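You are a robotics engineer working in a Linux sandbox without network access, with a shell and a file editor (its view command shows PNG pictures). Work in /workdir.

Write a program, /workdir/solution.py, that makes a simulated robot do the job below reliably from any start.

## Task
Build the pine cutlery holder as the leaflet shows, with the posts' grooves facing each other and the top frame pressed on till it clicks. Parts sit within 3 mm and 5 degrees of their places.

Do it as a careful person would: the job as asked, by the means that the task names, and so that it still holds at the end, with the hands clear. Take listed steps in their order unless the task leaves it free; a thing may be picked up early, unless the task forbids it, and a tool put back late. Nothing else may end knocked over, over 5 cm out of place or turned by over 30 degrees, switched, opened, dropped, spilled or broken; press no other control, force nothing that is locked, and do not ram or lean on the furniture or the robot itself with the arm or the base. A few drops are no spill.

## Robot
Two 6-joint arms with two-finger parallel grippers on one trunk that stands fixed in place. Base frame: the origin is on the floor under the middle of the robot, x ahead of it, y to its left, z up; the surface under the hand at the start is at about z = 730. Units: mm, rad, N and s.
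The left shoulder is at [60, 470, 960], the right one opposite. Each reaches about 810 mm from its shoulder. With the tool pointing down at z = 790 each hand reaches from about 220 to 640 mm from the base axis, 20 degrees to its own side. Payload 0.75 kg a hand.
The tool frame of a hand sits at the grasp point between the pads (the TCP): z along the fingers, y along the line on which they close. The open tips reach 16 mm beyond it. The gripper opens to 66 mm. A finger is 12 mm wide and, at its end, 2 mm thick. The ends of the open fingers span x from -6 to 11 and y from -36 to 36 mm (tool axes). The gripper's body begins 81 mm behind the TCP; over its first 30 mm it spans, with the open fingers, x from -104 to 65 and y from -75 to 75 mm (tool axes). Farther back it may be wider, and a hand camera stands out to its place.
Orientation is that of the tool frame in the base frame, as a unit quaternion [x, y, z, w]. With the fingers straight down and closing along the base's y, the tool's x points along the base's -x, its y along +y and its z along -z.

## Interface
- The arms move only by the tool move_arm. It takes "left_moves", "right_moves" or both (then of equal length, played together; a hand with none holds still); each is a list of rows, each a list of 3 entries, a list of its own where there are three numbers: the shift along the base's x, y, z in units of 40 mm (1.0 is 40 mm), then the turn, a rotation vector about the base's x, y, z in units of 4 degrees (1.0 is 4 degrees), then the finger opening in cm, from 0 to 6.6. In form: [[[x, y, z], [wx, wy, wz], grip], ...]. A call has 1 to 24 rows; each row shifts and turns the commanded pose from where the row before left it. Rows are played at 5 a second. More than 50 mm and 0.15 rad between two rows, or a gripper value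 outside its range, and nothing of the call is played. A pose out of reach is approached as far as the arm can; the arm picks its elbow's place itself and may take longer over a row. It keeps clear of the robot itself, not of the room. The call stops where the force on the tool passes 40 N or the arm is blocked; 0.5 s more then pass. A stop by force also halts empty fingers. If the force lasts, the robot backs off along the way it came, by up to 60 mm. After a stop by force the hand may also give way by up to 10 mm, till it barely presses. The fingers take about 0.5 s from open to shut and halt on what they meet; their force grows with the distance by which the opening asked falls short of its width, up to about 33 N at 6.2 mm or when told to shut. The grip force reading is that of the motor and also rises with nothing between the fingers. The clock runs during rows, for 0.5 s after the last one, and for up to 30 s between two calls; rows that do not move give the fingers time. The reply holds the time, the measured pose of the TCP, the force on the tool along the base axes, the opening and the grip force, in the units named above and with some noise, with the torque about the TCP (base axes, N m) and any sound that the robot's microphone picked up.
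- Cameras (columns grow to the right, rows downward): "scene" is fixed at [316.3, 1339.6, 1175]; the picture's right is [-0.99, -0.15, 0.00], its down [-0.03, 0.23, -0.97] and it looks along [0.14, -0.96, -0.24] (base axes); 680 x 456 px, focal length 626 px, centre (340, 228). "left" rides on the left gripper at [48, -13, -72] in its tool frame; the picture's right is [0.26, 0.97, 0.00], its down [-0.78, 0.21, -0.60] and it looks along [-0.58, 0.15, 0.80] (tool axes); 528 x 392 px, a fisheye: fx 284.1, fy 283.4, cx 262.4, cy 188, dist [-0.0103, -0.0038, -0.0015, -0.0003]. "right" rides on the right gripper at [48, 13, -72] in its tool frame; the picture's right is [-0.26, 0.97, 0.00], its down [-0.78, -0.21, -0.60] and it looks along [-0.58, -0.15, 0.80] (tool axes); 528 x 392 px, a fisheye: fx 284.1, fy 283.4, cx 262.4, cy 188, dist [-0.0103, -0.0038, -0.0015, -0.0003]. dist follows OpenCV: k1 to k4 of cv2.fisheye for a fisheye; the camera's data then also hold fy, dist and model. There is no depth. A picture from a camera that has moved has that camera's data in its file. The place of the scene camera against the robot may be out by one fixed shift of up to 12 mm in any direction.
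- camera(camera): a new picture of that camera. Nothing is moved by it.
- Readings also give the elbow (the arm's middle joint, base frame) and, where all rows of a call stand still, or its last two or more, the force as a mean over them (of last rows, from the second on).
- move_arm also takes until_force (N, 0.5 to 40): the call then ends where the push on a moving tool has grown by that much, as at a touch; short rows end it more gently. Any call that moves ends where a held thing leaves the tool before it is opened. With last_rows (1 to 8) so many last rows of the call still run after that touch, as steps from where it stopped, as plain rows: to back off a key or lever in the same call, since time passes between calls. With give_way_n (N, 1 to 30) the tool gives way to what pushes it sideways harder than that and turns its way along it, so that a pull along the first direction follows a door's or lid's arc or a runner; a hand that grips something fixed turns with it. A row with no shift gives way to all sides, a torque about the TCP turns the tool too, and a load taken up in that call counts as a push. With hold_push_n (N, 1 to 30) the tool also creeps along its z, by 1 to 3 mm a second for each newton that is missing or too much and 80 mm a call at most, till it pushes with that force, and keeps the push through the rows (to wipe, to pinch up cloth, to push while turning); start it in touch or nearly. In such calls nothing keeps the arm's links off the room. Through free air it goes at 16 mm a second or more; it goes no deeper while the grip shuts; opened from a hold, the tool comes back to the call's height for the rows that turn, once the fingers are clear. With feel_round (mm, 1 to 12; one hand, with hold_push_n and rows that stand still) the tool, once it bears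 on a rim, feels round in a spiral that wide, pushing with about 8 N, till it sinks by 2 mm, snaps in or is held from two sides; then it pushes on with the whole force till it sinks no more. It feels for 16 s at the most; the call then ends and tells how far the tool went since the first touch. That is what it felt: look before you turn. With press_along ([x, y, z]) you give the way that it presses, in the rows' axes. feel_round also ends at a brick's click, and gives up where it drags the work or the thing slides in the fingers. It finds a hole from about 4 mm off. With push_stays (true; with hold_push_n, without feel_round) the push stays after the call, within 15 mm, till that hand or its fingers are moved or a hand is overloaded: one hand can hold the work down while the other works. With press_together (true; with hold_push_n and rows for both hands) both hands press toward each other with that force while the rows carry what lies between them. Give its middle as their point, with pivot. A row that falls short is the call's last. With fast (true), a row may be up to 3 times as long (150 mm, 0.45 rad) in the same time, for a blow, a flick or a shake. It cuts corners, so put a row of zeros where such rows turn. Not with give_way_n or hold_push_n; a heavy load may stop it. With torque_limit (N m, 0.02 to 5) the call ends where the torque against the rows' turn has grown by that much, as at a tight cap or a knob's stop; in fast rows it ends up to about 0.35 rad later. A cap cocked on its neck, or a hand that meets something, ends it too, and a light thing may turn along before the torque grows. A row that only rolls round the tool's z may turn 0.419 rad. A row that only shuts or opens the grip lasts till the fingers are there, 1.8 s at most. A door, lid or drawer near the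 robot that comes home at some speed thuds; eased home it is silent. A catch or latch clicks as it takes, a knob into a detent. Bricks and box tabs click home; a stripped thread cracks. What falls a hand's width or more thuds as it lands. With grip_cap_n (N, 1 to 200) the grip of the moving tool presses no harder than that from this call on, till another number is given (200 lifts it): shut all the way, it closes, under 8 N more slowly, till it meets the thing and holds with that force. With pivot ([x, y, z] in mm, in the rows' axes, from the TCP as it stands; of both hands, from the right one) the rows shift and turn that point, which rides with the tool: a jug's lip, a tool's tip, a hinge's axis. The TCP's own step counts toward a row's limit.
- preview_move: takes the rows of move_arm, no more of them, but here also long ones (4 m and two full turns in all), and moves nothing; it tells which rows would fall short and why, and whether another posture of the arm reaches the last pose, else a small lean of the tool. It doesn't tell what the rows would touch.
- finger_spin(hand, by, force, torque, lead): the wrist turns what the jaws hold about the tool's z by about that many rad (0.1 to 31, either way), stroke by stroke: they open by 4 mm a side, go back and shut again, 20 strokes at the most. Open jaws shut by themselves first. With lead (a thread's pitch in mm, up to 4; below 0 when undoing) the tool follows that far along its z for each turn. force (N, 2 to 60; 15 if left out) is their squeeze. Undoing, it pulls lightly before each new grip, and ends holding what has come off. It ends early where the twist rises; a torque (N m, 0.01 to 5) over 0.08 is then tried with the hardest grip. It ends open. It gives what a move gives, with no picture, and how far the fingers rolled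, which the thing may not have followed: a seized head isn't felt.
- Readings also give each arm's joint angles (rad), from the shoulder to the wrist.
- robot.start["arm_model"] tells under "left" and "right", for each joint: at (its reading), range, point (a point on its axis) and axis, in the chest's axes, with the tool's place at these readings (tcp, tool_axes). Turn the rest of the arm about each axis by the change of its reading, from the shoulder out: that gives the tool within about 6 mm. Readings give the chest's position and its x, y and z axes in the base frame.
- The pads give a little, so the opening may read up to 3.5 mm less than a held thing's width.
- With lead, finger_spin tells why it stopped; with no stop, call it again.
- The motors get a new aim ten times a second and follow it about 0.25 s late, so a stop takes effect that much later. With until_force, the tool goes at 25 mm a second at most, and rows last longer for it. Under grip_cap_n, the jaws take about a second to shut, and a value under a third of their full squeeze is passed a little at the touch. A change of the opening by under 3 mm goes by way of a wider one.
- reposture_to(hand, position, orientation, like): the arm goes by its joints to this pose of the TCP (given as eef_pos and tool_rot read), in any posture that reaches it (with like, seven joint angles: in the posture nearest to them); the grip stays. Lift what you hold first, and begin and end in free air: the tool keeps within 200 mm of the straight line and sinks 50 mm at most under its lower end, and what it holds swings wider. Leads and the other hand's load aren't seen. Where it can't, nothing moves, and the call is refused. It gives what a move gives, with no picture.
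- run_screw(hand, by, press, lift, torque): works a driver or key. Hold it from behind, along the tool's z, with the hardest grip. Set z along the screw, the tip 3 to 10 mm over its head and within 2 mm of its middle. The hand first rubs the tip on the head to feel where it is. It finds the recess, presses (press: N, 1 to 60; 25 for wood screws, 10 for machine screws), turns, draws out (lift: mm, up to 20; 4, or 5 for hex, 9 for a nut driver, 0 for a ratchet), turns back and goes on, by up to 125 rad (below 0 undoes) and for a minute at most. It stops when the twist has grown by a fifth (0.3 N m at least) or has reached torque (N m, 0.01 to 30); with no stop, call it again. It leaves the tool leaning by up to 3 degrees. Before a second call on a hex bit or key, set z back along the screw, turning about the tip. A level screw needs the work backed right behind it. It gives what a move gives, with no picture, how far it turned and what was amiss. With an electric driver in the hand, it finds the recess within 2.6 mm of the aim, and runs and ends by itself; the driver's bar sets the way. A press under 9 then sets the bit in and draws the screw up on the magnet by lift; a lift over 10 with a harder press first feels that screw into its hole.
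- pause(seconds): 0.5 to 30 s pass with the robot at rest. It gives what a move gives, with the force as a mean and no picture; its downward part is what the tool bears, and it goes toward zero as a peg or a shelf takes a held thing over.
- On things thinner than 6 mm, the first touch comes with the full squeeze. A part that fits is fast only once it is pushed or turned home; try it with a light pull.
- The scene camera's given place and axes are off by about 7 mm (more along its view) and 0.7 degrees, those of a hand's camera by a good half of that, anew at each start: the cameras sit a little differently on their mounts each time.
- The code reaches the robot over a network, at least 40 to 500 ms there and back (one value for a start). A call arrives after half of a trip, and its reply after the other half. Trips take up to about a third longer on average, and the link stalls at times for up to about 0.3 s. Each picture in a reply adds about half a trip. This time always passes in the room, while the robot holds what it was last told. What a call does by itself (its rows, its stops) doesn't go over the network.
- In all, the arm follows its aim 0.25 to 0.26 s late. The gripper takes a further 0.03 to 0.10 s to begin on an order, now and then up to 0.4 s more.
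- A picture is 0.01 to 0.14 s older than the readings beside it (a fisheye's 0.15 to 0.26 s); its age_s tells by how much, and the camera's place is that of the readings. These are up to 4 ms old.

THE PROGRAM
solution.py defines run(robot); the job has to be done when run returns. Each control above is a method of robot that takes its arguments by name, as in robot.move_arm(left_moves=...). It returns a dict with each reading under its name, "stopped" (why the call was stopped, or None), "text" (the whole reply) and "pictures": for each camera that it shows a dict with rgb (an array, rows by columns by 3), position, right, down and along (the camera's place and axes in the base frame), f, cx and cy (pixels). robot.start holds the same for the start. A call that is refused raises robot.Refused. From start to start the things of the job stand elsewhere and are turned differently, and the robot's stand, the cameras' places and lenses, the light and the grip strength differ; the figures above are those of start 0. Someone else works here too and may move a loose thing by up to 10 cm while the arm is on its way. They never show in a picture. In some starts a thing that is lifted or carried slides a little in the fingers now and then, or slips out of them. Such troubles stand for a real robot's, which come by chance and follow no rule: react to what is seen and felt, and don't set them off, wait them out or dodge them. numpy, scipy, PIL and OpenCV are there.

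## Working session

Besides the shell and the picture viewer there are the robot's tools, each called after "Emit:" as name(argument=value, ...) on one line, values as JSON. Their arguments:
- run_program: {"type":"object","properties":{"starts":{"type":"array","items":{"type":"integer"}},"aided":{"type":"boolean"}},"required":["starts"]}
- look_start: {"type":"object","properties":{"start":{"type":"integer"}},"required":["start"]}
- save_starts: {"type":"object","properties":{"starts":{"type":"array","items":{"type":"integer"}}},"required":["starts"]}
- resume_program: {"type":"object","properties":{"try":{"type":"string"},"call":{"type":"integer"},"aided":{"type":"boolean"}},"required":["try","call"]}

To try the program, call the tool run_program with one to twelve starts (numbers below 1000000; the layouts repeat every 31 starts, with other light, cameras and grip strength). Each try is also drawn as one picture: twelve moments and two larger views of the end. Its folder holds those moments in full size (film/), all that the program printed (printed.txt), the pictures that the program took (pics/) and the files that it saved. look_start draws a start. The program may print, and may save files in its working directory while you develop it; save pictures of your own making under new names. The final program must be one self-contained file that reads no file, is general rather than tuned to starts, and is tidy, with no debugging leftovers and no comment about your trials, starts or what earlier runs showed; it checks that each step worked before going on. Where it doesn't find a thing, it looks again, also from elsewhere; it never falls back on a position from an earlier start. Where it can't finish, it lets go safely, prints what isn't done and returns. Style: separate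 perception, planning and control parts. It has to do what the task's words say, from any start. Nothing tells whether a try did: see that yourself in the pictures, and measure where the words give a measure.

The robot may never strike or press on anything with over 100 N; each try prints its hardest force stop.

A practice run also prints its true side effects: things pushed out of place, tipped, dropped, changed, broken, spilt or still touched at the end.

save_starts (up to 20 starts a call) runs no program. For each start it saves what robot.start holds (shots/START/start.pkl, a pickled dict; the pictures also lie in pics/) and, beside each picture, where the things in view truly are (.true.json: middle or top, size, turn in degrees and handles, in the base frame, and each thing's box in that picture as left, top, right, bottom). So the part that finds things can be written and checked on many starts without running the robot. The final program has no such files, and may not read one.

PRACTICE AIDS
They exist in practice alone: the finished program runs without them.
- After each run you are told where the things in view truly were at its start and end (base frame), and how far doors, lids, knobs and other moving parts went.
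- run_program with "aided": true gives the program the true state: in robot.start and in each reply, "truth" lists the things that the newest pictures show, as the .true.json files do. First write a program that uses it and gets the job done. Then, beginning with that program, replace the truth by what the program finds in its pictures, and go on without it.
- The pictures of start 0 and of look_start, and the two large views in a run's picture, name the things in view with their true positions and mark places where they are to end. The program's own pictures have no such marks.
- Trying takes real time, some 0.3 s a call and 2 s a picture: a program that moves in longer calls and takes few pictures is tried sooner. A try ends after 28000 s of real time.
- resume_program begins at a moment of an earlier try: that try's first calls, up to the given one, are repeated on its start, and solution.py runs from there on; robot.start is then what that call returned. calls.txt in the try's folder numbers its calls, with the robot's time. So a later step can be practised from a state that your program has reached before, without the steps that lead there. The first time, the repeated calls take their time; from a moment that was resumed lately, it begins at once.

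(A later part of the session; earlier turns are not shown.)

```bash
cd /workdir/dev; cat src/d_planning.py
```

```text
# ======================================================================================
# Planning
# ======================================================================================

JOINT_LOW, JOINT_HIGH = np.array([-2.9, -1.7, .57, -2.9, .45, -2.9]), np.array([2.9, 1.19, 2.9, 2.9, 2.1, 2.9])
EASY_REACH, HOPELESS = 585.0, 12.0
DAB_LIFT = 26.0                                     # how far the command goes up between two tries at a fit
TRAVEL_Z = TABLE_Z + POST_FOOT + DOWEL_TOP + 25     # whatever travels stays above this height
FINGER_ROOM = 11.0                                  # between an open finger and the part that it takes


def reaches(side, tools):
    joints = joints_for(side, tools)
    return ((joints > JOINT_LOW) & (joints < JOINT_HIGH)).all(-1)


def strain(wrist):
    """The cost of having the wrist that far from the shoulder."""
    distance = np.linalg.norm(wrist, axis=-1)
    return (np.maximum(0, distance - 560) / 40) ** 2 + np.maximum(0, distance - 586) / 3


def capped(cost):
    """A cost that grows ever more slowly, up to that of what cannot be done."""
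    return HOPELESS - HOPELESS / (1 + cost / HOPELESS)


def lifted(side, tool, height):
    """The tool raised, and drawn in towards the shoulder where the arm would not reach otherwise."""
    wrist = wrist_of(side, raised(tool, height))
    limit, out = max(EASY_REACH, np.linalg.norm(wrist_of(side, tool))), np.linalg.norm(wrist[:2])
    excess = max(0, out - np.sqrt(limit ** 2 - wrist[2] ** 2))
    return pose((*(-wrist[:2] * excess / out), height)) @ tool


def view_of(side, target, swing, distance, hang):
    """A pose from which the hand's camera sees a point in the part of its picture that the fingers leave free."""
    ahead = carry(camera_mount(side), distance * np.array([0, -.24, .97]))
    heading = bearing(side, target) + swing - SIGN[side] * 15 * DEG
    tools = [hand_pose(target, heading, lean * DEG) @ pose(-ahead) for lean in range(0, 36, 5)]
    tools = [lifted(side, tool, max(0, TRAVEL_Z + hang - tool[2, 3])) for tool in tools]
    return min(tools, key=lambda tool: strain(wrist_of(side, tool)))


class Grasps:
    """The ways to hold a shape: the tool's poses in its frame, the widths between the pads, and costs.

    Each is given by the point at which the tool's axis meets the shape's top, the headings, how deep
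    the fingertips go, and the width. All come with every lean that the part allows. A grasp costs
    more if the hand's camera has neither of the part's lower corners in view.
    """

    def __init__(self, ways, most_lean, lift_out, corner=0.0):
        options = [(hand_pose(point, heading * DEG, lean * DEG) @ pose((-2, 0, depth - 16)), width,
                    (lean / 25) ** 2 * (1 if lean > 0 else 1.5) + extra)
                   for point, headings, depth, width, extra in ways for heading in headings
                   for lean in range(-30, most_lean + 1, 5)]
        self.tools, self.widths, self.costs = (np.array(column) for column in zip(*options))
        self.lift_out = lift_out
        if corner:
            rays = np.array([carry(invert(tool), np.outer((-1, 1), corner * X)) for tool in self.tools]) - camera_mount('left')[:3, 3]
            angles = np.sort(np.arctan2(-rays[..., 0], rays[..., 2]), axis=1) / DEG
            self.costs += np.minimum(np.maximum(0, np.abs(angles - 12) - 6) / 6 + (0, .4), 1).min(1)


GRASPS = {POST: Grasps([((0, 0, 86), (0, 90, 180, 270), 16, 18, 0)], 45, 20, 3),
          WIDE_PANEL: Grasps([((x, 0, PANEL_HEIGHT), (0, 180), 26, 6, abs(x) / 200) for x in (-37, -27, 27, 37)], 30, 25, 57.5),
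          NARROW_PANEL: Grasps([((x, 0, PANEL_HEIGHT), (0, 180), 26, 6, abs(x) / 200) for x in (-11, 0, 11)], 30, 25, 32.5),
          FRAME: Grasps([((0, 0, 28), (90, 270), 21, 12, 0), ((0, 0, 28), (0, 180), 13, 54, .5)], 30, 12)}


def opening_for(width):
    return min(66.0, width + 2 * FINGER_ROOM)


def gaps_to(tools, opening, cloud):
    """How near the gripper comes to each point of a cloud in any of the poses."""
    local = (cloud - tools[:, None, :3, 3]) @ tools[:, :3, :3]
    near = (np.abs(local - (-25, 0, -105)) < (115, 90, 135)).all(2)
    gaps = np.full(near.shape, np.inf)
    gaps[near] = np.min([(local[near] @ faces[:, :3].T + faces[:, 3]).max(1) for faces in gripper_faces(opening)[0]], axis=0)
    return gaps.min(0)


# A panel that is hard to reach can be tipped in its rack: the turns of the grasp in its frame, and their costs.
TIPPINGS = [(pose(), 0.0)] + [(pose(rotation=about(0, sign * 3 * DEG)) @ pose(70 * Z) @ pose(rotation=about(0, sign * more * DEG)) @ pose(-70 * Z), cost)
                              for more, cost in ((0, 1.5), (3, 4.0)) for sign in (-1, 1)]


class Transfer:
    """One way to take a part to a place: by which arm, with which grasp, into which slot of which holder.

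    The tool comes to the part in the pose `pickup`, which is the grasp unless the part is tipped.
    """

    def __init__(self, side, part, holder, place, slot, index, cost, tipping=pose()):
        self.side, self.part, self.holder, self.place, self.slot, self.cost = side, part, holder, place, slot, cost
        self.grasp, self.width = GRASPS[part.shape].tools[index], GRASPS[part.shape].widths[index]
        self.pickup = tipping @ self.grasp
        self.blockers = self.origin = None

    def turn_back(self):
        """Makes this a transfer to where the part was taken from."""
        self.place, (self.holder, self.slot) = PACKING[self.part.shape], self.origin


class Push:
    """A push with the shut fingertips against a side of the base, and how the base should go under it."""

    GYRATION, TIP_RADIUS, TIP_HEIGHT, RUN_UP = 70.0, 8.0, 11.0, 12.0

    def __init__(self, normal, depth, offset, length):
        self.normal = normal
        self.point = -depth * normal + offset * np.cross(Z, normal)
        lever = np.cross(self.point, normal)[2] / self.GYRATION
        travel = length / (1 + lever ** 2) / 4
        half = upright(0, 0, 0, travel * lever / self.GYRATION / 2)
        self.motion = np.array([np.linalg.matrix_power(half @ pose(travel * normal) @ half, k) for k in range(5)])

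    def track(self, base):
        """Where the fingers' axis passes the height of the base's top, from the run-up to the end."""
        centre = self.point - self.TIP_RADIUS * self.normal + BASE_THICKNESS * Z
        return np.r_[[carry(base, centre - self.RUN_UP * self.normal)], carry(base @ self.motion, centre[None])[:, 0]]

    def tools(self, base, heading, lean):
        tips = 16 - (BASE_THICKNESS - self.TIP_HEIGHT - 5 * np.sin(abs(lean))) / np.cos(lean)
        return np.array([hand_pose(point, heading, lean) @ pose((-3, 0, -tips)) for point in self.track(base)])


PUSHES = [Push(sign * normal, depth, offset, length)
          for normal, depth, offsets in ((X, 80, (-42, -20, 0, 20, 42)), (Y, 55, (-66, -42, -20, 0, 20, 42, 66)))
          for sign in (-1, 1) for offset in offsets for length in (15, 30, 55, 90)]
BASE_RIM = np.array([(x, y, 0) for x in np.linspace(-80, 80, 9) for y in np.linspace(-55, 55, 7) if abs(x) == 80 or abs(y) == 55])
BOARD_CORNERS = np.array([(145 * i, 135 * j, 0) for i, j in CORNERS])


class Planner:
    """Chooses transfers and pushes for the kit as it stands.

    The strip of table that the boards and the base cover at first is the room to work in: in front of
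    it the table may end, and behind it other things stand.
    """

    def __init__(self, kit):
        self.kit, self.scene = kit, kit.scene
        covered = np.concatenate([carry(self.scene.pose(board), BOARD_CORNERS) for board in kit.boards]
                                 + [carry(self.scene.pose(kit.base), BASE_RIM)])
        self.front, self.back = covered[:, 0].min(), covered[:, 0].max()
        self.dead_ends = []

    # ---- keeping clear

    def obstacles(self, places=()):
        """A cloud of points on all that stands on the table or is to fill the places, and each point's owner."""
        things = [(body, carry(self.scene.pose(body), body.shape.skin)) for body in self.scene.bodies() if body.parent not in SIDES]
        things += [(place, carry(self.scene.pose(self.kit.base) @ place.slots[0], place.shape.skin)) for place in places]
        return np.concatenate([cloud for _, cloud in things]), np.repeat([owner for owner, _ in things], [len(cloud) for _, cloud in things])

    def in_room(self, tools, opening):
        x, _, z = carry(tools, gripper_faces(opening)[1]).reshape(-1, 3).T
        height = z - TABLE_Z
        return height.min() > 2 and (x - self.back < np.where(height < 90, 45, 75 + .5 * height)).all()

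    def blockers(self, side, tools, opening, obstacles, margin=5.0):
        """What is in the gripper's way in these poses and as it rises from the first and the last; None is the room."""
        tools = np.array(list(tools) + [lifted(side, tools[end], height) for end in {0, len(tools) - 1} for height in (20, 45, 75)])
        cloud, owners = obstacles
        return set(owners[gaps_to(tools, opening, cloud) < margin]) | (set() if self.in_room(tools, opening) else {None})

    # ---- transfers

    def pick_costs(self, side, part):
        """The cost of taking the part with each of its grasps, and how it is best tipped for that."""
        grasps = GRASPS[part.shape]
        racked = part.shape is not POST and part.parent in self.kit.boards
        tippings, extras = (np.array(column) for column in zip(*TIPPINGS[:None if racked else 1]))
        tools = self.scene.pose(part) @ tippings[:, None] @ grasps.tools
        clear = raised(tools, grasps.lift_out)
        costs = np.where(reaches(side, tools) & reaches(side, clear), extras[:, None] + strain(wrist_of(side, clear)), np.inf)
        return grasps.costs + costs.min(0), tippings[costs.argmin(0)]

    def transfers(self, part, place):
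        """All that the arms can reach, cheapest first."""
        options, base = [], self.kit.base
        for side, slot in itertools.product(SIDES, place.slots):
            tools = self.scene.pose(base) @ slot @ GRASPS[part.shape].tools
            high, (picks, tippings) = raised(tools, place.hover), self.pick_costs(side, part)
            twist = np.abs(joints_for(side, high)[:, 5]) + np.abs(joints_for(side, self.scene.pose(part) @ GRASPS[part.shape].tools)[:, 5])
            costs = picks + strain(wrist_of(side, high)) + .02 * twist ** 2
            options += [Transfer(side, part, base, place, slot, index, costs[index], tippings[index])
                        for index in np.flatnonzero(reaches(side, tools) & reaches(side, raised(high, DAB_LIFT - 10)) & np.isfinite(costs))]
        return sorted(options, key=lambda transfer: transfer.cost)

    def is_free(self, transfer, obstacles, absent):
        if transfer.blockers is None:
            side, opening = transfer.side, opening_for(transfer.width)
            tools = self.scene.pose(transfer.part) @ transfer.pickup, self.scene.pose(transfer.holder) @ transfer.slot @ transfer.grasp
            transfer.blockers = set().union(*(self.blockers(side, [tool], opening, obstacles) for tool in tools))
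        return transfer.blockers <= absent

    def plan_transfer(self):
        """The first of the cheapest sequence of transfers for the leaflet's present step, or None."""
        places = self.kit.steps_left()[0]
        parts, obstacles = self.kit.spare(places[0].shape), self.obstacles(places)
        options = {pair: self.transfers(*pair) for pair in itertools.product(parts, places)}

        @functools.cache
        def finish(taken, empty):
            outcomes = [(HOPELESS * len(empty) * (1 + .1 * len(empty)), None)]
            for part, place in [(part, place) for part, place in options if part not in taken and place in empty]:
                absent = taken | empty | {part}
                transfer = next((option for option in options[part, place] if self.is_free(option, obstacles, absent)), None)
                if transfer:
                    far = np.linalg.norm(carry(self.scene.pose(self.kit.base), transfer.slot[:3, 3]) - SHOULDER[transfer.side])
                    cost = capped(transfer.cost) * (1 + .1 * len(empty)) - 3e-4 * far * len(empty)
                    outcomes.append((cost + finish(taken | {part}, empty - {place})[0], transfer))
            return min(outcomes, key=lambda outcome: outcome[0])

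        return finish(frozenset(), frozenset(places))[1]

    # ---- bringing the base within reach

    def awkwardness(self, bases, rest):
        """For each pose of the base, about what the next transfer would cost, and a share of those after it."""
        total = np.zeros(len(bases))
        for number, places in enumerate(self.kit.steps_left()):
            parts = self.kit.spare(places[0].shape)
            costs = np.full((len(parts), len(places), len(bases)), np.inf)
            for side in SIDES if parts else ():
                picks = np.array([self.pick_costs(side, part)[0] for part in parts])
                useful = picks.min(0) < min(picks.min(1).max() + 3, HOPELESS)
                for k, slot in [(k, slot) for k, place in enumerate(places) for slot in place.slots if useful.any()]:
                    tools = raised(slot, places[k].hover) @ GRASPS[places[k].shape].tools[useful]
                    wrists = carry(bases, tools[:, :3, 3] - HAND * tools[:, :3, 2]) - SHOULDER[side]
                    backward = ((tools[:, :3, 0] @ bases[:, :2, :3].transpose(0, 2, 1)) * wrists[..., :2]).sum(2) > 350
                    costs[:, k] = np.minimum(costs[:, k], (picks[:, None, useful] + strain(wrists) + 9 * backward).min(2))
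            orders = np.array(list(itertools.permutations(range(len(parts)), len(places))))
            if len(orders):
                chosen = capped(costs)[orders, np.arange(len(places))]
                total += (.12 * chosen.sum(1) if number else rest * chosen.sum(1) + (1 - rest) * chosen.min(1)).min(0)
        for count, dead_end in self.dead_ends:
            if count == len(self.kit.filled):
                total += HOPELESS * (np.linalg.norm(carry(bases, BASE_RIM) - carry(dead_end, BASE_RIM), axis=2).max(1) < 25)
        return total

    def shun(self):
        """Notes that the next part cannot be fitted with the base where it is."""
        self.dead_ends.append((len(self.kit.filled), self.scene.pose(self.kit.base)))

    def crowding(self, bases):
        """The cost of the base coming near a board or the ends of the room."""
        rims = carry(bases, BASE_RIM)
        gaps = [(np.abs(carry(invert(self.scene.pose(board)), rims)[..., :2]) - BOARD_CORNERS[2, :2]).max(2).min(1) - 7
                for board in self.kit.boards] + [rims[..., 0].min(1) - self.front, self.back - rims[..., 0].max(1)]
        return .01 * (np.minimum(gaps, 0) ** 2).sum(0)

    def slides(self, effort, count=200):
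        """The ways along which the base could slide to better poses, and what each would gain."""
        base = self.scene.pose(self.kit.base)
        steps = np.array(list(itertools.product(range(-180, 181, 12), range(-96, 97, 8), range(-168, 169, 12))), float)

        def moved(steps):
            bases = np.tile(base, steps.shape[:-1] + (1, 1))
            bases[..., :3, :3] = about_z(steps[..., 2] * DEG) @ base[:3, :3]
            bases[..., :2, 3] += steps[..., :2]
            return bases

        steps = steps[self.crowding(moved(steps)) < 1]
        gains = (self.awkwardness(base[None], .5) - self.awkwardness(moved(steps), .5) - self.crowding(moved(steps))
                 - effort - np.abs(steps) @ (.001, .001, .004))
        best = np.argsort(-gains)[:(gains > 0).sum()]
        best = best[np.unique((len(best) * np.linspace(0, 1, count, endpoint=False) ** 3).astype(int))] if len(best) else best
        shares = np.linspace(0, 1, 9)[:, None]
        bulges = np.array(list(itertools.product((0, 18, 36), (0, -18, 18, -36, 36), [0])))[:, None] * np.sin(np.pi * shares) ** .5
        ways = moved(steps[best, None, None] * shares + bulges)
        squeezes = self.crowding(ways.reshape(-1, 4, 4)).reshape(ways.shape[:3]).max(2) - self.crowding(base[None])
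        squeezes = 2 * np.maximum(squeezes, 0) + .003 * np.abs(bulges).sum(2).max(1)
        return ways[np.arange(len(best)), squeezes.argmin(1)], gains[best] - squeezes.min(1)

    def plan_slide(self, effort):
        """A fitted part to slide the base by, as a transfer to its own place, and the base's way; or None."""
        ways, gains = self.slides(effort)
        ways, gains, options = ways[gains > 0], gains[gains > 0], []
        cloud, owners = obstacles = self.obstacles()
        aside = np.isin(owners, self.scene.family(self.kit.base), invert=True)
        for side, (place, part) in itertools.product(SIDES, self.kit.filled.items() if len(ways) else ()):
            picks = self.pick_costs(side, part)[0] + .5 * (part.shape is POST)
            for index in np.flatnonzero(picks < 6):
                handle = Transfer(side, part, self.kit.base, place, self.kit.slots[part], index, picks[index])
                tools = ways @ handle.slot @ handle.grasp
                steady = np.abs(np.diff(joints_for(side, tools), axis=1)).max((1, 2)) < 1
                merits = (gains - .15 * (handle.cost + strain(wrist_of(side, tools)).max(1))) * steady * reaches(side, raised(tools, 20)).all(1)
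                options += [(merits[k], handle, ways[k]) for k in np.argsort(-merits)[:3] if merits[k] > 0]
        for _, handle, way in sorted(options, key=lambda option: -option[0]):
            if self.is_free(handle, obstacles, {handle.part}) and not self.blockers(
                    handle.side, way @ handle.slot @ handle.grasp, opening_for(handle.width), (cloud[aside], owners[aside]), 10):
                return handle, way
        return None

    def push_by(self, push, obstacles):
        """The arm and the tool's poses for a push, or None if no arm can make it."""
        base, options = self.scene.pose(self.kit.base), []
        for side, swing, lean in itertools.product(SIDES, range(-150, 151, 30), range(-30, 41, 10)):
            tools = push.tools(base, bearing(side, base[:3, 3]) + swing * DEG, lean * DEG)
            if reaches(side, tools).all():
                options.append(((lean / 25) ** 2 + (swing / 120) ** 2 + strain(wrist_of(side, tools)).max(), side, tools))
        others = tuple(column[obstacles[1] != self.kit.base] for column in obstacles)
        return next(((side, tools) for _, side, tools in sorted(options, key=lambda option: option[0])
                     if not self.blockers(side, tools, 0.0, others, margin=10)), None)

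    def plan_push(self, depth=4, beam=50, effort=.4):
        """The first push of the best short series, with its arm and poses; None if the base is best left alone."""
        motions = np.array([push.motion[1:] for push in PUSHES])
        points = np.array([push.point for push in PUSHES])
        bases, spent, firsts = self.scene.pose(self.kit.base)[None], np.zeros(1), None
        stay, merits = (self.awkwardness(bases, .1) + self.crowding(bases))[0], np.full(len(PUSHES), np.inf)
        for _ in range(depth):
            paths = (bases[:, None, None] @ motions).reshape(-1, 4, 4, 4)
            far = np.min([np.linalg.norm((carry(bases, points) - SHOULDER[side])[..., :2], axis=2) for side in SIDES], axis=0)
            spent = (spent[:, None] + effort + (np.maximum(0, far - 640) / 30) ** 2).ravel() \
                + self.crowding(paths.reshape(-1, 4, 4)).reshape(-1, 4).max(1)
            bases, firsts = paths[:, -1], np.arange(len(PUSHES)) if firsts is None else np.repeat(firsts, len(PUSHES))
            order = np.argsort(spent)
            cells = np.round(np.c_[bases[:, :2, 3] / 8, bases[:, :2, 0] * 10][order])
            keep = order[np.unique(cells, axis=0, return_index=True)[1]]
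            keep = keep[spent[keep] < stay]
            if not len(keep):
                break
            totals = spent[keep] + self.awkwardness(bases[keep], .1)
            np.minimum.at(merits, firsts[keep], totals)
            keep = keep[np.argsort(totals)[:beam]]
            bases, spent, firsts = bases[keep], spent[keep], firsts[keep]
        obstacles = self.obstacles()
        for index in np.argsort(merits)[:(merits < stay - effort).sum()]:
            way = self.push_by(PUSHES[index], obstacles)
            if way:
                return PUSHES[index], *way
        return None


class Aim:
    """Where to try a fit next, given that the pictures may be a little off and which tries were blocked.

    A miss is the part's shift and turn from its seat. Guesses at the pictures' error are in x, y and yaw.
    """

    LEVEL = [0, 1, 5]

    def __init__(self, place):
        self.place, self.play = place, np.min([gate.play for gate in place.gates], axis=0)
        scale = np.repeat((1, 2.2, 4), (350, 400, 250))[:, None] * (*(.25 + .2 * self.play), .25 / max(np.abs(place.mates).max(), 30))
        self.guesses = np.random.default_rng(1).normal(size=scale.shape) * scale
        self.weights, self.point, self.tolerance = np.ones(len(scale)), np.zeros(3), .7

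    def at(self, height):
        return np.array([*self.point[:2], height, 0, 0, self.point[2]])

    def shares(self, errors, play):
        """How far each mate is off as a share of the play."""
        mates = self.place.mates[:, 1::-1] * (-1, 1)
        return np.abs((errors[..., None, :2] + errors[..., None, 2:] * mates) / play).max(-1)

    @staticmethod
    def chance(shares, blur):
        return 1 / (1 + np.exp(np.clip((shares - 1) / blur, -30, 30)))

    def allows(self, gate, miss):
        """Whether the part is lined up well enough to try the gate. Each no makes the next yes easier."""
        good = max(self.shares(miss[self.LEVEL] - self.point, gate.play).max(), np.abs(miss[3:5]).max() / (2 * DEG)) < self.tolerance
        self.tolerance += .08 * (not good)
        return good

    def blocked_at(self, gate, before, after):
        """Learns from a blocked try. The mate that caught is likely the one that came to rest nearest the gate."""
        errors = before[self.LEVEL] - self.guesses
        caught = np.exp(-np.abs(carry(nudge(after), self.place.mates)[:, 2] - gate.height) / .8) + 1e-6
        caught /= caught.sum()
        self.weights *= 1 - .85 * self.chance(self.shares(errors, gate.play), .3) @ caught
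        if gate.play[1] == ANY:
            self.weights *= 1 + .6 * np.sign(errors[:, 0]) * (np.sign(self.place.mates[:, 0]) @ caught)
        tries = np.r_[np.zeros((1, 3)), self.guesses[::3]]
        chances = self.chance(self.shares(tries[:, None] - self.guesses, self.play).max(-1), .35)
        self.point, self.tolerance = tries[(chances @ self.weights).argmax()], .8
```

```bash
cd /workdir/dev; cat src/e_control.py
```

```text
# ======================================================================================
# Control
# ======================================================================================

STIFFNESS = np.array([60, 240, 220, 45, 70, 12]) * 1e3      # N mm for each rad that a joint is pushed aside
FRICTION = np.array([4, 11, 7, 2, 1.5, 3.5]) * 1e-3         # rad by which a joint trails its aim
LEVERS = np.array([500, 500, 400, 280, 280, 230])           # about how many mm the hand moves for each rad
SLACK = 13.0                                                # mm of command that friction swallows between down and up
NO_FORCE = np.zeros(3)


class Trouble(Exception):
    """A step went wrong in a way that may be put right by trying anew."""


def sag(side, joints):
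    """How far the arm's weight turns each joint from its aim."""
    tool, axes, _ = arm_chain(side, joints)
    hand = axes @ np.cross(tool[:3, 2], -Z)
    fore, upper = np.sin(joints[1] + joints[2]), np.sin(joints[1] + .197)
    return 1e-3 * np.array([0, 17 * upper + 10 * fore, 8 * fore + 4 * hand[2], 6 * hand[3], 8 * hand[4], 0])


def command_for(side, joints, way=0.0, force=NO_FORCE):
    """The command that holds the soft joints at these readings, as they move that way and the fingertips push."""
    tool, axes, points = arm_chain(side, joints)
    give = np.cross(axes, carry(tool, 16 * Z) - points) @ force / STIFFNESS
    return tool_at(side, joints + FRICTION * way - sag(side, joints) + give)


def correction(miss, count, guided):
    """How much of a dab's miss (a shift and a turn) to make up for, after so many dabs before it.

    Small misses are partly chance and count less; tilts too small for the arm are left out. Within a
    gate the part is guided along its x, and a large miss is more likely a touch than the arm's.
    """
    if guided:
        most = np.array([0, 1, 2, DEG, DEG, .5 * DEG])
        miss = np.clip(miss, -most, most)
    gains = np.clip(np.maximum(1 / (1.25 + count), np.abs(miss) / (2.8, 2.8, 4, 2 * DEG, 2 * DEG, 1.5 * DEG)), .4, .9)
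    return gains * miss * (np.abs(miss) > (0, 0, 0, .7 * DEG, .7 * DEG, 0))


class Hands:
    """Moves the arms by poses as they truly are, and takes their pictures.

    The robot takes steps of its command and never tells the command itself, so that is kept here and
    set right by where the arms come to rest.
    """

    def __init__(self, robot, scene):
        self.robot, self.scene, self.reply = robot, scene, robot.start
        self.command = {side: command_for(side, scene.joints[side]) for side in SIDES}
        self.grip, self.white = dict.fromkeys(SIDES, 66.0), dict.fromkeys(SIDES)
        self.clicks = 0

    def call(self, name, **arguments):
        try:
            self.reply = getattr(self.robot, name)(**arguments)
        except self.robot.Refused as refusal:
            raise Trouble(f'{name} was refused ({refusal})') from refusal
        self.scene.joints = {side: read_joints(self.reply, side) for side in SIDES}
        self.clicks += 'snap' in self.reply['text'] or 'click' in self.reply['text']

    def picture(self, side):
        picture = Picture(self.robot.camera(camera=side)['pictures'][side], self.reply, side, self.white[side])
        self.white[side] = picture.white
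        self.scene.take_in(picture)
        return picture

    def width(self, side):
        return self.reply[side + '_grip_width']

    def upthrust(self, side):
        return self.reply[side + '_contact_force'][2]

    def readings_for(self, side, tool):
        return joints_for(side, tool) - self.scene.offsets[side]

    # ---- rows

    def rows_to(self, side, target):
        """The rows of move_arm that take the command to a pose, rounded as the robot rounds them."""
        command = self.command[side]
        shift, spin = target[:3, 3] - command[:3, 3], turn_vector(target[:3, :3] @ command[:3, :3].T)
        count = int(1 + max(np.linalg.norm(shift) / 48, np.linalg.norm(spin) / .145))
        shift, spin = np.round(shift / count, 1), np.round(spin / count, 4)
        self.command[side] = pose(command[:3, 3] + count * shift, turn(count * spin) @ command[:3, :3])
        return [[(shift / 40).tolist(), (spin / (4 * DEG)).tolist(), self.grip[side] / 10]] * count

    def play(self, side, *legs):
        """Plays lists of commands, in as few calls as will not break a list in two."""
        batches = [[]]
        for leg in legs:
            rows = [row for target in leg for row in self.rows_to(side, target)]
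            if batches[-1] and len(batches[-1]) + len(rows) > 24:
                batches.append([])
            batches[-1] += rows
        try:
            for rows in [batch[start:start + 24] for batch in batches for start in range(0, len(batch), 24)]:
                self.call('move_arm', **{side + '_moves': rows})
                if self.reply['stopped'] or 'out of reach' in self.reply['text']:
                    raise Trouble(f"the {side} arm's move ended early: {self.reply['stopped'] or 'out of reach'}")
        except Trouble:
            self.command[side] = tool_at(side, self.scene.joints[side])
            raise

    def set_grip(self, side, opening):
        """Opens or shuts the fingers; once more from where the arm stands if it is too strained for that."""
        self.grip[side] = opening
        try:
            self.play(side, [self.command[side]])
        except Trouble:
            self.play(side, [self.command[side]])

    # ---- moves through the air

    def reposture(self, side, tool):
        """A move by the robot's own planner, after which the command is known for certain."""
        joints = self.readings_for(side, tool)
        command = command_for(side, joints)
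        self.call('reposture_to', hand=side, position=command[:3, 3].tolist(), like=np.insert(joints, 2, 0).tolist(),
                  orientation=Rotation.from_matrix(command[:3, :3]).as_quat().tolist())
        self.command[side] = command

    def paced(self, side, tools, speed):
        """Readings along a way through the poses that starts and ends softly, by about so many mm a row."""
        joints = np.array([self.readings_for(side, tool) for tool in tools])
        marks = np.r_[0, np.cumsum(np.abs(np.diff(joints, axis=0) * LEVERS).max(1) + 1e-6)]
        stations = (1 - np.cos(np.linspace(0, np.pi, int(2.9 + marks[-1] / speed))[1:])) / 2 * marks[-1]
        return np.array([np.interp(stations, marks, column) for column in joints.T]).T

    def follow(self, side, *legs, force=NO_FORCE, learn=.7):
        """Takes the joints along lists of readings, leading each in the way that it has to go."""
        commands, last, way = [], self.scene.joints[side], np.zeros(6)
        for leg in legs:
            commands.append([])
            for joints in leg:
                moving = np.abs(joints - last) * LEVERS > .6
                way, last = np.where(moving, np.sign(joints - last), way), np.where(moving, joints, last)
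                commands[-1].append(command_for(side, joints, way, force))
        commands[-1] += 2 * commands[-1][-1:] + [command_for(side, joints, .3 * way, force)]
        self.play(side, *commands)
        missed = learn * np.abs(way) * (self.scene.joints[side] - joints)
        self.command[side] = self.command[side] @ invert(tool_at(side, joints)) @ tool_at(side, joints + missed)

    def glide(self, side, tool, speed=15.0, **options):
        start = self.scene.pose(side)
        self.follow(side, self.paced(side, [blend(start, tool, share) for share in np.linspace(0, 1, 6)], speed), **options)

    def hang(self, side):
        """How far below the TCP the fingers or what they hold may reach."""
        return max([25.0] + [self.scene.pose(side)[2, 3] - carry(self.scene.pose(body), body.shape.skin)[:, 2].min()
                             for body in self.scene.bodies() if body.parent == side])

    def rise(self, side):
        tool = self.scene.pose(side)
        self.follow(side, self.paced(side, self.way_up(side, tool), 8))

    def way_up(self, side, tool):
        """Poses from this one up to where the hand and its load pass over all that stands on the table."""
        return [lifted(side, tool, height) for height in np.linspace(0, max(0, TRAVEL_Z + self.hang(side) - tool[2, 3]), 6)]

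    def travel(self, side, tool):
        up, down = self.way_up(side, self.scene.pose(side)), self.way_up(side, tool)
        legs = [leg for leg in (up, [up[-1], down[-1]], down[::-1]) if leg[0] is up[-1] or leg[0][2, 3] != leg[-1][2, 3]]
        self.follow(side, *[self.paced(side, leg, 28) for leg in legs])

    # ---- moves in touch

    @staticmethod
    def approach(side, target, lift=DAB_LIFT):
        """The commands by which a dab comes to its target from so far above: swinging in, then straight down."""
        run_up = about_z(bearing(side, target[:3, 3])) @ (-12, -9, 0)
        falls = np.linspace(0, lift, int(1 + lift / 2.1))
        return [pose(target[:3, 3] + (lift - fall) * Z + swing * run_up, about_z(1.2 * DEG * swing) @ target[:3, :3])
                for fall, swing in zip(falls, np.maximum(0, 1 - falls / SLACK) ** 1.5)]

    def dab_command(self, side, tool):
        """The command with which a dab should end at this pose."""
        joints, lead = self.readings_for(side, tool), np.zeros(6)
        for step in np.diff(joints_for(side, np.array(2 * self.approach(side, tool_at(side, joints)))), axis=0):
            lead = np.clip(lead + step, -FRICTION, FRICTION)
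        return command_for(side, joints, lead / FRICTION)

    def dab(self, side, tool, lift):
        """Goes up, swings out and in again, and comes slowly down to a pose.

        Friction then acts alike each time, so that the miss of one dab corrects the next.
        """
        way = self.approach(side, self.dab_command(side, tool), lift)
        up = raised(self.command[side], way[0][2, 3] - self.command[side][2, 3])
        self.play(side, [up, up] + way)

    def creep(self, side, tool):
        """Goes on down from a dab, slowly."""
        start, target = self.command[side], self.dab_command(side, tool)
        shares = np.linspace(0, 1, int(2 + np.linalg.norm(offset(start, target)[:3]) / 1.7))[1:]
        self.play(side, [blend(start, target, share) for share in shares])

    def shift_height(self, side, change, speed=4.0, aside=0.0):
        """Moves the command straight up or down, or a little aslant."""
        shares = np.linspace(0, 1, int(2 + abs(change) / speed))[1:]
        self.play(side, [pose(share * (change * Z + aside)) @ self.command[side] for share in shares])
```

```bash
cd /workdir/dev; cat src/f_job.py
```

```text
# ======================================================================================
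# The job
# ======================================================================================

PARKED = {side: hand_pose((250, 470 * SIGN[side], 1080)) for side in SIDES}
OUTLOOKS = [(400, 270), (300, 180), (500, 180), (300, 400), (500, 400), (400, -270)]
ALL_ROUND, HALF_ROUND = np.arange(-180, 180, 10) * DEG, np.arange(-90, 90, 10) * DEG


class Job:
    def __init__(self, robot):
        self.scene = Scene({side: read_joints(robot.start, side) for side in SIDES})
        self.hands, self.kit = Hands(robot, self.scene), Kit(self.scene)
        self.planner, self.out = None, set(SIDES)
        self.held = None        # the transfer whose part is in the fingers
        self.inside = None      # the transfer whose part is well within its fit, but not known to be home

    # ---- looking

    def inspect(self, side, body):
        """Fits a thing that is not in a hand to a new picture. Tells whether that shows it; None if it cannot."""
        picture = self.hands.picture(side)
        self.scene.track(picture, body.root(), (0, 6, 25), body)
        return self.scene.shows(picture, body)

    def use(self, side):
        """Gets the other arm out of this one's way."""
        if OTHER[side] in self.out:
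            self.hands.travel(OTHER[side], PARKED[OTHER[side]])
        self.out = {side}

    def view(self, side, point, swing, distance):
        """A picture of a point from above, to which nothing is fitted yet."""
        self.use(side)
        self.hands.travel(side, view_of(side, point, swing, distance, self.hands.hang(side)))
        if not (self.held and self.held.side == side):
            self.hands.set_grip(side, 66)
        return self.hands.picture(side)

    def search(self, body, centre, radius, yaws, side=None):
        """Finds a thing near a point, looking from several sides if need be."""
        first, last_seen = side or nearer_side(centre), body.local
        for side, swing, farther in ((first, 0, 0), (first, 35, 40), (first, -35, 40), (OTHER[first], 0, 40), (first, 0, 120)):
            self.scene.forget(body)
            picture = self.view(side, centre, swing * DEG, 200 + radius + body.shape.size + farther)
            self.scene.fit(picture, [member for board in self.kit.boards for member in self.scene.family(board)])
            if self.scene.locate(picture, body, centre, radius, yaws):
                return picture
        self.scene.put(body, None, last_seen, spread(5, .2, .1, 3))
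        raise Trouble(f'the {body.name} was not found')

    def find_board(self, board, sign):
        self.scene.forget(board)
        for x, y in OUTLOOKS:
            centre = np.array([x, sign * y, TABLE_Z])
            side = nearer_side(centre)
            picture = self.view(side, centre, -bearing(side, centre), 480)
            if self.scene.fit_mount(picture) and self.scene.locate(picture, board, centre, 180, ALL_ROUND):
                return self.search(board, board.local[:3, 3], 108, yaw_of(board.local) + HALF_ROUND[7:12])
        raise Trouble(f'the {board.name} was not found')

    def survey(self):
        kit = self.kit
        for side in sorted(SIDES, key=lambda side: -SIGN[side] * self.scene.pose(side)[1, 3]):
            self.hands.reposture(side, PARKED[side])
        self.out = set()
        self.find_board(kit.boards[1], -1)
        self.search(kit.frame, carry(kit.boards[1].local, np.array([80, 20, BOARD_THICKNESS])), 120, HALF_ROUND)
        self.find_board(kit.boards[0], 1)
        self.search(kit.base, np.mean([board.local[:3, 3] for board in kit.boards], axis=0) + 20 * X, 130, HALF_ROUND)
        self.planner = Planner(kit)

    def take_stock(self):
        """Finds all loose things anew, near where they were last seen."""
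        for body in (*self.kit.boards, self.kit.frame, self.kit.base):
            if body.parent is None:
                self.search(body, body.local[:3, 3], 120, yaw_of(body.local) + HALF_ROUND)

    # ---- bringing the base within reach

    def push_base(self, push, side, tools):
        base, hands = self.kit.base, self.hands
        planned = self.scene.pose(base)
        self.use(side)
        hands.set_grip(side, 0)
        hands.travel(side, raised(tools[0], 40))
        if self.inspect(side, base) is False:
            raise Trouble('the base is not where it was')
        tools = self.scene.pose(base) @ invert(planned) @ tools
        hands.glide(side, tools[0], 8)
        way = tools[-1][:3, 3] - tools[0][:3, 3]
        hands.follow(side, hands.paced(side, tools, 6), force=way / np.linalg.norm(way), learn=0)
        hands.glide(side, pose(-8 * way / np.linalg.norm(way) + 4 * Z) @ self.scene.pose(side), learn=0)
        expected = self.scene.pose(base) @ push.motion[-1]
        self.search(base, expected[:3, 3], 54, yaw_of(expected) + HALF_ROUND[5:14], side)

    def slide_base(self, handle, way):
        """Slides the base along a way by one of its parts, then sets that part straight in its fit again."""
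        side, base, hands, scene = handle.side, self.kit.base, self.hands, self.scene
        self.inside = handle
        self.pick(handle, 3)
        for leg in way, way[[-1, -1, -1]]:
            hold = invert(scene.pose(base)) @ scene.pose(side)
            bent = leg @ [blend(invert(leg[0]) @ scene.pose(base), pose(), share) for share in np.linspace(0, 1, len(leg))]
            try:
                hands.follow(side, hands.paced(side, bent @ hold, 8), learn=0)
            finally:
                moved = scene.pose(side) @ invert(hold)
                scene.put(base, None, upright(*moved[:2, 3], base.local[2, 3], yaw_of(moved)), spread(1.5, .3, .1, .5))
                scene.let_swing(base, handle.slot[:3, 3], 6 * DEG if handle.part.shape is POST else 1.5 * DEG)
            self.watch(handle, give=4)
            if np.abs(offset(way[-1], scene.pose(base)) / (4, 4, 4, 1, 1, 4 * DEG)).max() < 1:
                break
        for _ in range(4):
            if np.abs(self.miss(handle)[3:]).max() < 1.2 * DEG:
                break
            hands.glide(side, self.tool_for(handle, 4), 5, learn=0)
            self.watch(handle, give=4)
        self.seat(handle)

    # ---- taking a part to its place

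    def pick(self, transfer, lift):
        side, part, hands, scene = transfer.side, transfer.part, self.hands, self.scene
        grasp = lambda: scene.pose(part) @ transfer.pickup
        self.use(side)
        hands.grip[side] = opening_for(transfer.width)
        hands.travel(side, lifted(side, grasp(), 60))
        if not self.inspect(side, part):
            raise Trouble(f'the {transfer.place.name} is not where it was')
        for attempt in range(4):
            hands.glide(side, grasp(), 9)
            self.inspect(side, part)
            if np.abs(offset(grasp(), scene.pose(side)) / (2.5, 1.2, 3, DEG, 2 * DEG, DEG)).max() < 1:
                break
        hands.set_grip(side, 0)
        if not -3.8 < hands.width(side) - transfer.width < 2.5:
            raise Trouble(f'the fingers shut to {hands.width(side)} mm on the {transfer.place.name}')
        self.held, transfer.pickup, transfer.origin = transfer, transfer.grasp, transfer.origin or self.kit.origin(part)
        self.kit.unsettle(part)
        scene.grip(part, side, transfer.grasp)
        hands.glide(side, raised(scene.pose(side), lift), 5, learn=0)
        self.check_hold(transfer)

    def seat_of(self, transfer):
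        return self.kit.seat(transfer.holder, transfer.place, transfer.slot)

    def miss(self, transfer):
        """The part's shift and turn from its seat."""
        return offset(self.seat_of(transfer), self.scene.pose(transfer.part))

    def height(self, transfer):
        """How high the highest of the part's mates is above its seat."""
        return carry(nudge(self.miss(transfer)), transfer.place.mates)[:, 2].max()

    def tool_for(self, transfer, height, miss=np.zeros(6)):
        """The tool's pose that has the held part so high above its seat, and off it by a shift and a turn."""
        return self.seat_of(transfer) @ raised(nudge(miss), height) @ invert(transfer.part.local)

    def watch(self, transfer, give=1.0):
        """Looks at the held part and the holder, which may have given way since the last look."""
        picture = self.hands.picture(transfer.side)
        shaded = transfer.part.shape is FRAME and self.height(transfer) < 25
        merit = self.scene.track(picture, transfer.holder, (.3 * give,) if shaded else (1.3 * give, 10, 25))
        self.check_hold(transfer, picture)
        if not shaded and merit is not None and merit < .42:
            raise Trouble(f'the {transfer.holder.name} is not where it should be')

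    def check_hold(self, transfer, picture=None):
        """Fits the held part to a picture; to a new one with more doubt, as after lifting it."""
        amounts = (0, 10, 35) if picture else (4, 12, 35)
        merit = self.scene.track(picture or self.hands.picture(transfer.side), transfer.part, amounts, origin=invert(transfer.grasp))
        if merit is not None and merit < .35:
            raise Trouble(f'the {transfer.place.name} is not in the fingers as it should be')

    def carry_over(self, transfer):
        """Brings the part over its place. The frame would hide the holder, so it stops short first for a look."""
        side, place = transfer.side, transfer.place
        above = lambda: lifted(side, self.tool_for(transfer, place.hover), 23)
        short, give = pose(110 * above()[:3, 0] * (1, 1, 0)) @ above(), 4
        self.use(side)
        if transfer.part.shape is FRAME and reaches(side, short) and self.planner.in_room(short[None], 66.0):
            self.hands.travel(side, short)
            self.watch(transfer, give)
            give = 1
        self.hands.travel(side, above())
        self.watch(transfer, give)
        self.hands.glide(side, self.tool_for(transfer, place.hover + 4), 6)
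        self.watch(transfer)

    def dab(self, transfer, level, aim, lead, extra):
        """Dabs to one of the place's stops and looks. Returns what the arm missed its aim by."""
        stop = transfer.place.stops[level] + extra
        self.hands.dab(transfer.side, self.tool_for(transfer, stop, aim.at(0) + lead), DAB_LIFT + max(0, transfer.place.hover - stop))
        strayed = self.miss(transfer) - aim.at(stop)
        strayed[2] = self.height(transfer) - stop
        self.watch(transfer)
        return strayed

    def lower(self, transfer, level, aim, lead):
        """Lowers the part gently from one stop to the next. Tells whether it passed the gate between them."""
        gate, stop = transfer.place.gates[level], transfer.place.stops[level + 1]
        tried = self.miss(transfer)
        for height in stop, stop - 2.5:
            self.hands.creep(transfer.side, self.tool_for(transfer, height, aim.at(0) + lead))
            self.watch(transfer)
            depth = gate.height - self.height(transfer)
            if depth > 2.2:
                return True
            if depth < .7:
                break
        aim.blocked_at(gate, tried, self.miss(transfer))
        return False

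    def enter(self, transfer):
        """Lines the part up over each gate of its fit and lowers it through, anew till it is in.

        The lead is what the arm has to aim off by, as its dabs have shown.
        """
        place, aim, lead, level = transfer.place, Aim(transfer.place), np.zeros(6), 0
        for attempt in range(48):
            strayed = self.dab(transfer, level, aim, lead, 2.5 * (attempt == 0))
            if level and self.height(transfer) > place.stops[level] + 3:
                level -= 1
                continue
            lead -= correction(strayed, attempt, level > 0)
            while aim.allows(place.gates[level], self.miss(transfer)) and self.lower(transfer, level, aim, lead):
                level += 1
                if level == len(place.gates):
                    return
        raise Trouble(f'the {place.name} did not go in')

    def push_home(self, transfer):
        """Pushes the part down its fit, keeping it on its line, till it bears on something; the frame till it clicks."""
        side, place, hands = transfer.side, transfer.place, self.hands
        free, pressed, stride = hands.upthrust(side), 0.0, 8
        silent = lambda: place.clicks and not hands.clicks
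        while pressed < 11 + 12 * silent() and (pressed < 1.5 or hands.upthrust(side) - free < 6 + 12 * silent()):
            height, (x, y, *_) = self.height(transfer), self.miss(transfer)
            step = min(stride, max(height, 0) + 3.5)
            aside = self.seat_of(transfer)[:3, :3] @ np.clip((-.7 * x, -.7 * y, 0), -1.5, 1.5)
            hands.shift_height(side, -step, aside=aside * (height > 8))
            self.watch(transfer, give=2)
            sank = height - self.height(transfer)
            pressed = pressed + step - sank if sank < .4 * step or height - sank < 1 else 0.0
            free, stride = min(free, hands.upthrust(side)), 4 if pressed else min(stride + 6, 20)
            if not silent() and self.miss(transfer)[2] < max(place.mouth - 12, 5):
                self.inside = transfer
        if not self.inside:
            raise Trouble(f'the {place.name} stuck on its way down')
        hands.shift_height(side, min(pressed, 8) + SLACK / 2, 8)

    def settle(self, transfer, proud):
        if transfer.holder is self.kit.base:
            self.kit.settle(transfer.place, transfer.slot, transfer.part, proud)
        else:
            self.kit.shelve(transfer.part)

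    def let_go(self, transfer):
        self.settle(transfer, max(self.miss(transfer)[2], 0))
        self.held = None
        self.hands.set_grip(transfer.side, opening_for(transfer.width))

    def release(self, transfer):
        """Lets the part go and looks at it."""
        side, scene = transfer.side, self.scene
        self.let_go(transfer)
        self.hands.glide(side, lifted(side, scene.pose(side), 55), 10, learn=0)
        scene.loosen(transfer.holder, spread(1, 0, 0, .7))
        if self.inspect(side, transfer.part) is False:
            raise Trouble(f'the {transfer.place.name} does not stand in its place')

    def is_home(self, transfer):
        """Whether a part that was let go was last seen right down in its fit."""
        proud = self.miss(transfer)[2]
        home = proud < 2.5 or transfer.part.shape is FRAME
        self.settle(transfer, 0 if home else proud)
        return home

    def seat(self, transfer):
        """Pushes the part home and lets it go; takes it anew if it then stands proud."""
        for _ in range(3):
            if not self.held:
                self.pick(transfer, 0)
            self.push_home(transfer)
            self.release(transfer)
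            if self.is_home(transfer):
                self.inside = None
                return
        raise Trouble(f'the {transfer.place.name} does not go right down')

    def fit_part(self, transfer):
        if not self.held:
            self.pick(transfer, GRASPS[transfer.part.shape].lift_out)
        self.carry_over(transfer)
        self.hands.clicks = 0
        self.enter(transfer)
        self.seat(transfer)

    # ---- the whole

    def advance(self):
        """Fits the next part, after moving the base if that makes it much easier."""
        planner = self.planner
        for moves in range(0 if self.held else 8):
            if not self.kit.filled and (push := planner.plan_push()):
                self.push_base(*push)
            elif self.kit.filled and (slide := planner.plan_slide(1 + moves)):
                self.slide_base(*slide)
            else:
                break
        transfer = self.held or planner.plan_transfer()
        if not transfer:
            planner.shun()
            raise Trouble(f'no arm can fit the {self.kit.steps_left()[0][0].name}')
        self.fit_part(transfer)

    def back_off(self):
        """Takes the hands up out of the work. A part that is well within its fit stays there."""
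        hands, held = self.hands, self.held
        if held and (self.inside or held.place.clicks and hands.clicks):
            self.let_go(held)
        elif held and hands.width(held.side) < held.width - 3.8:
            self.held = None
            self.kit.shelve(held.part)
        for side in self.out:
            if not (self.held and self.held.side == side) and hands.grip[side] == 0 and hands.width(side) > 1.5:
                hands.set_grip(side, opening_for(hands.width(side)))
            hands.rise(side)

    def assemble(self):
        """Goes through the leaflet, from its start or from where a setback left the work."""
        if self.planner:
            self.back_off()
            self.take_stock()
            if self.inside and not self.is_home(self.inside):
                self.seat(self.inside)
            self.inside = None
        else:
            self.survey()
        while self.kit.steps_left():
            self.advance()

    def withdraw(self):
        """Puts back a part that is still in the fingers, and takes the hands away."""
        self.back_off()
        if self.held:
            self.held.turn_back()
            self.fit_part(self.held)
        for side in self.out:
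            self.hands.travel(side, PARKED[side])

    def build(self):
        built, clear = persist(self.assemble, 14), persist(self.withdraw, 3)
        undone = [f'fitting a {place.name}' for step in self.kit.steps_left() for place in step]
        if not built and not undone:
            undone.append('checking the finished holder')
        if not clear:
            undone.append('taking the hands clear')
        print(f"Not done: {', '.join(undone)}." if undone else 'The holder is built, and its top frame has clicked on.')


def persist(task, tries):
    """Does a task, taking it up again after each setback. Tells whether it got done."""
    for _ in range(tries):
        try:
            task()
            return True
        except Trouble as trouble:
            print(f'Setback: {trouble}.')
    return False


def run(robot):
    Job(robot).build()
```

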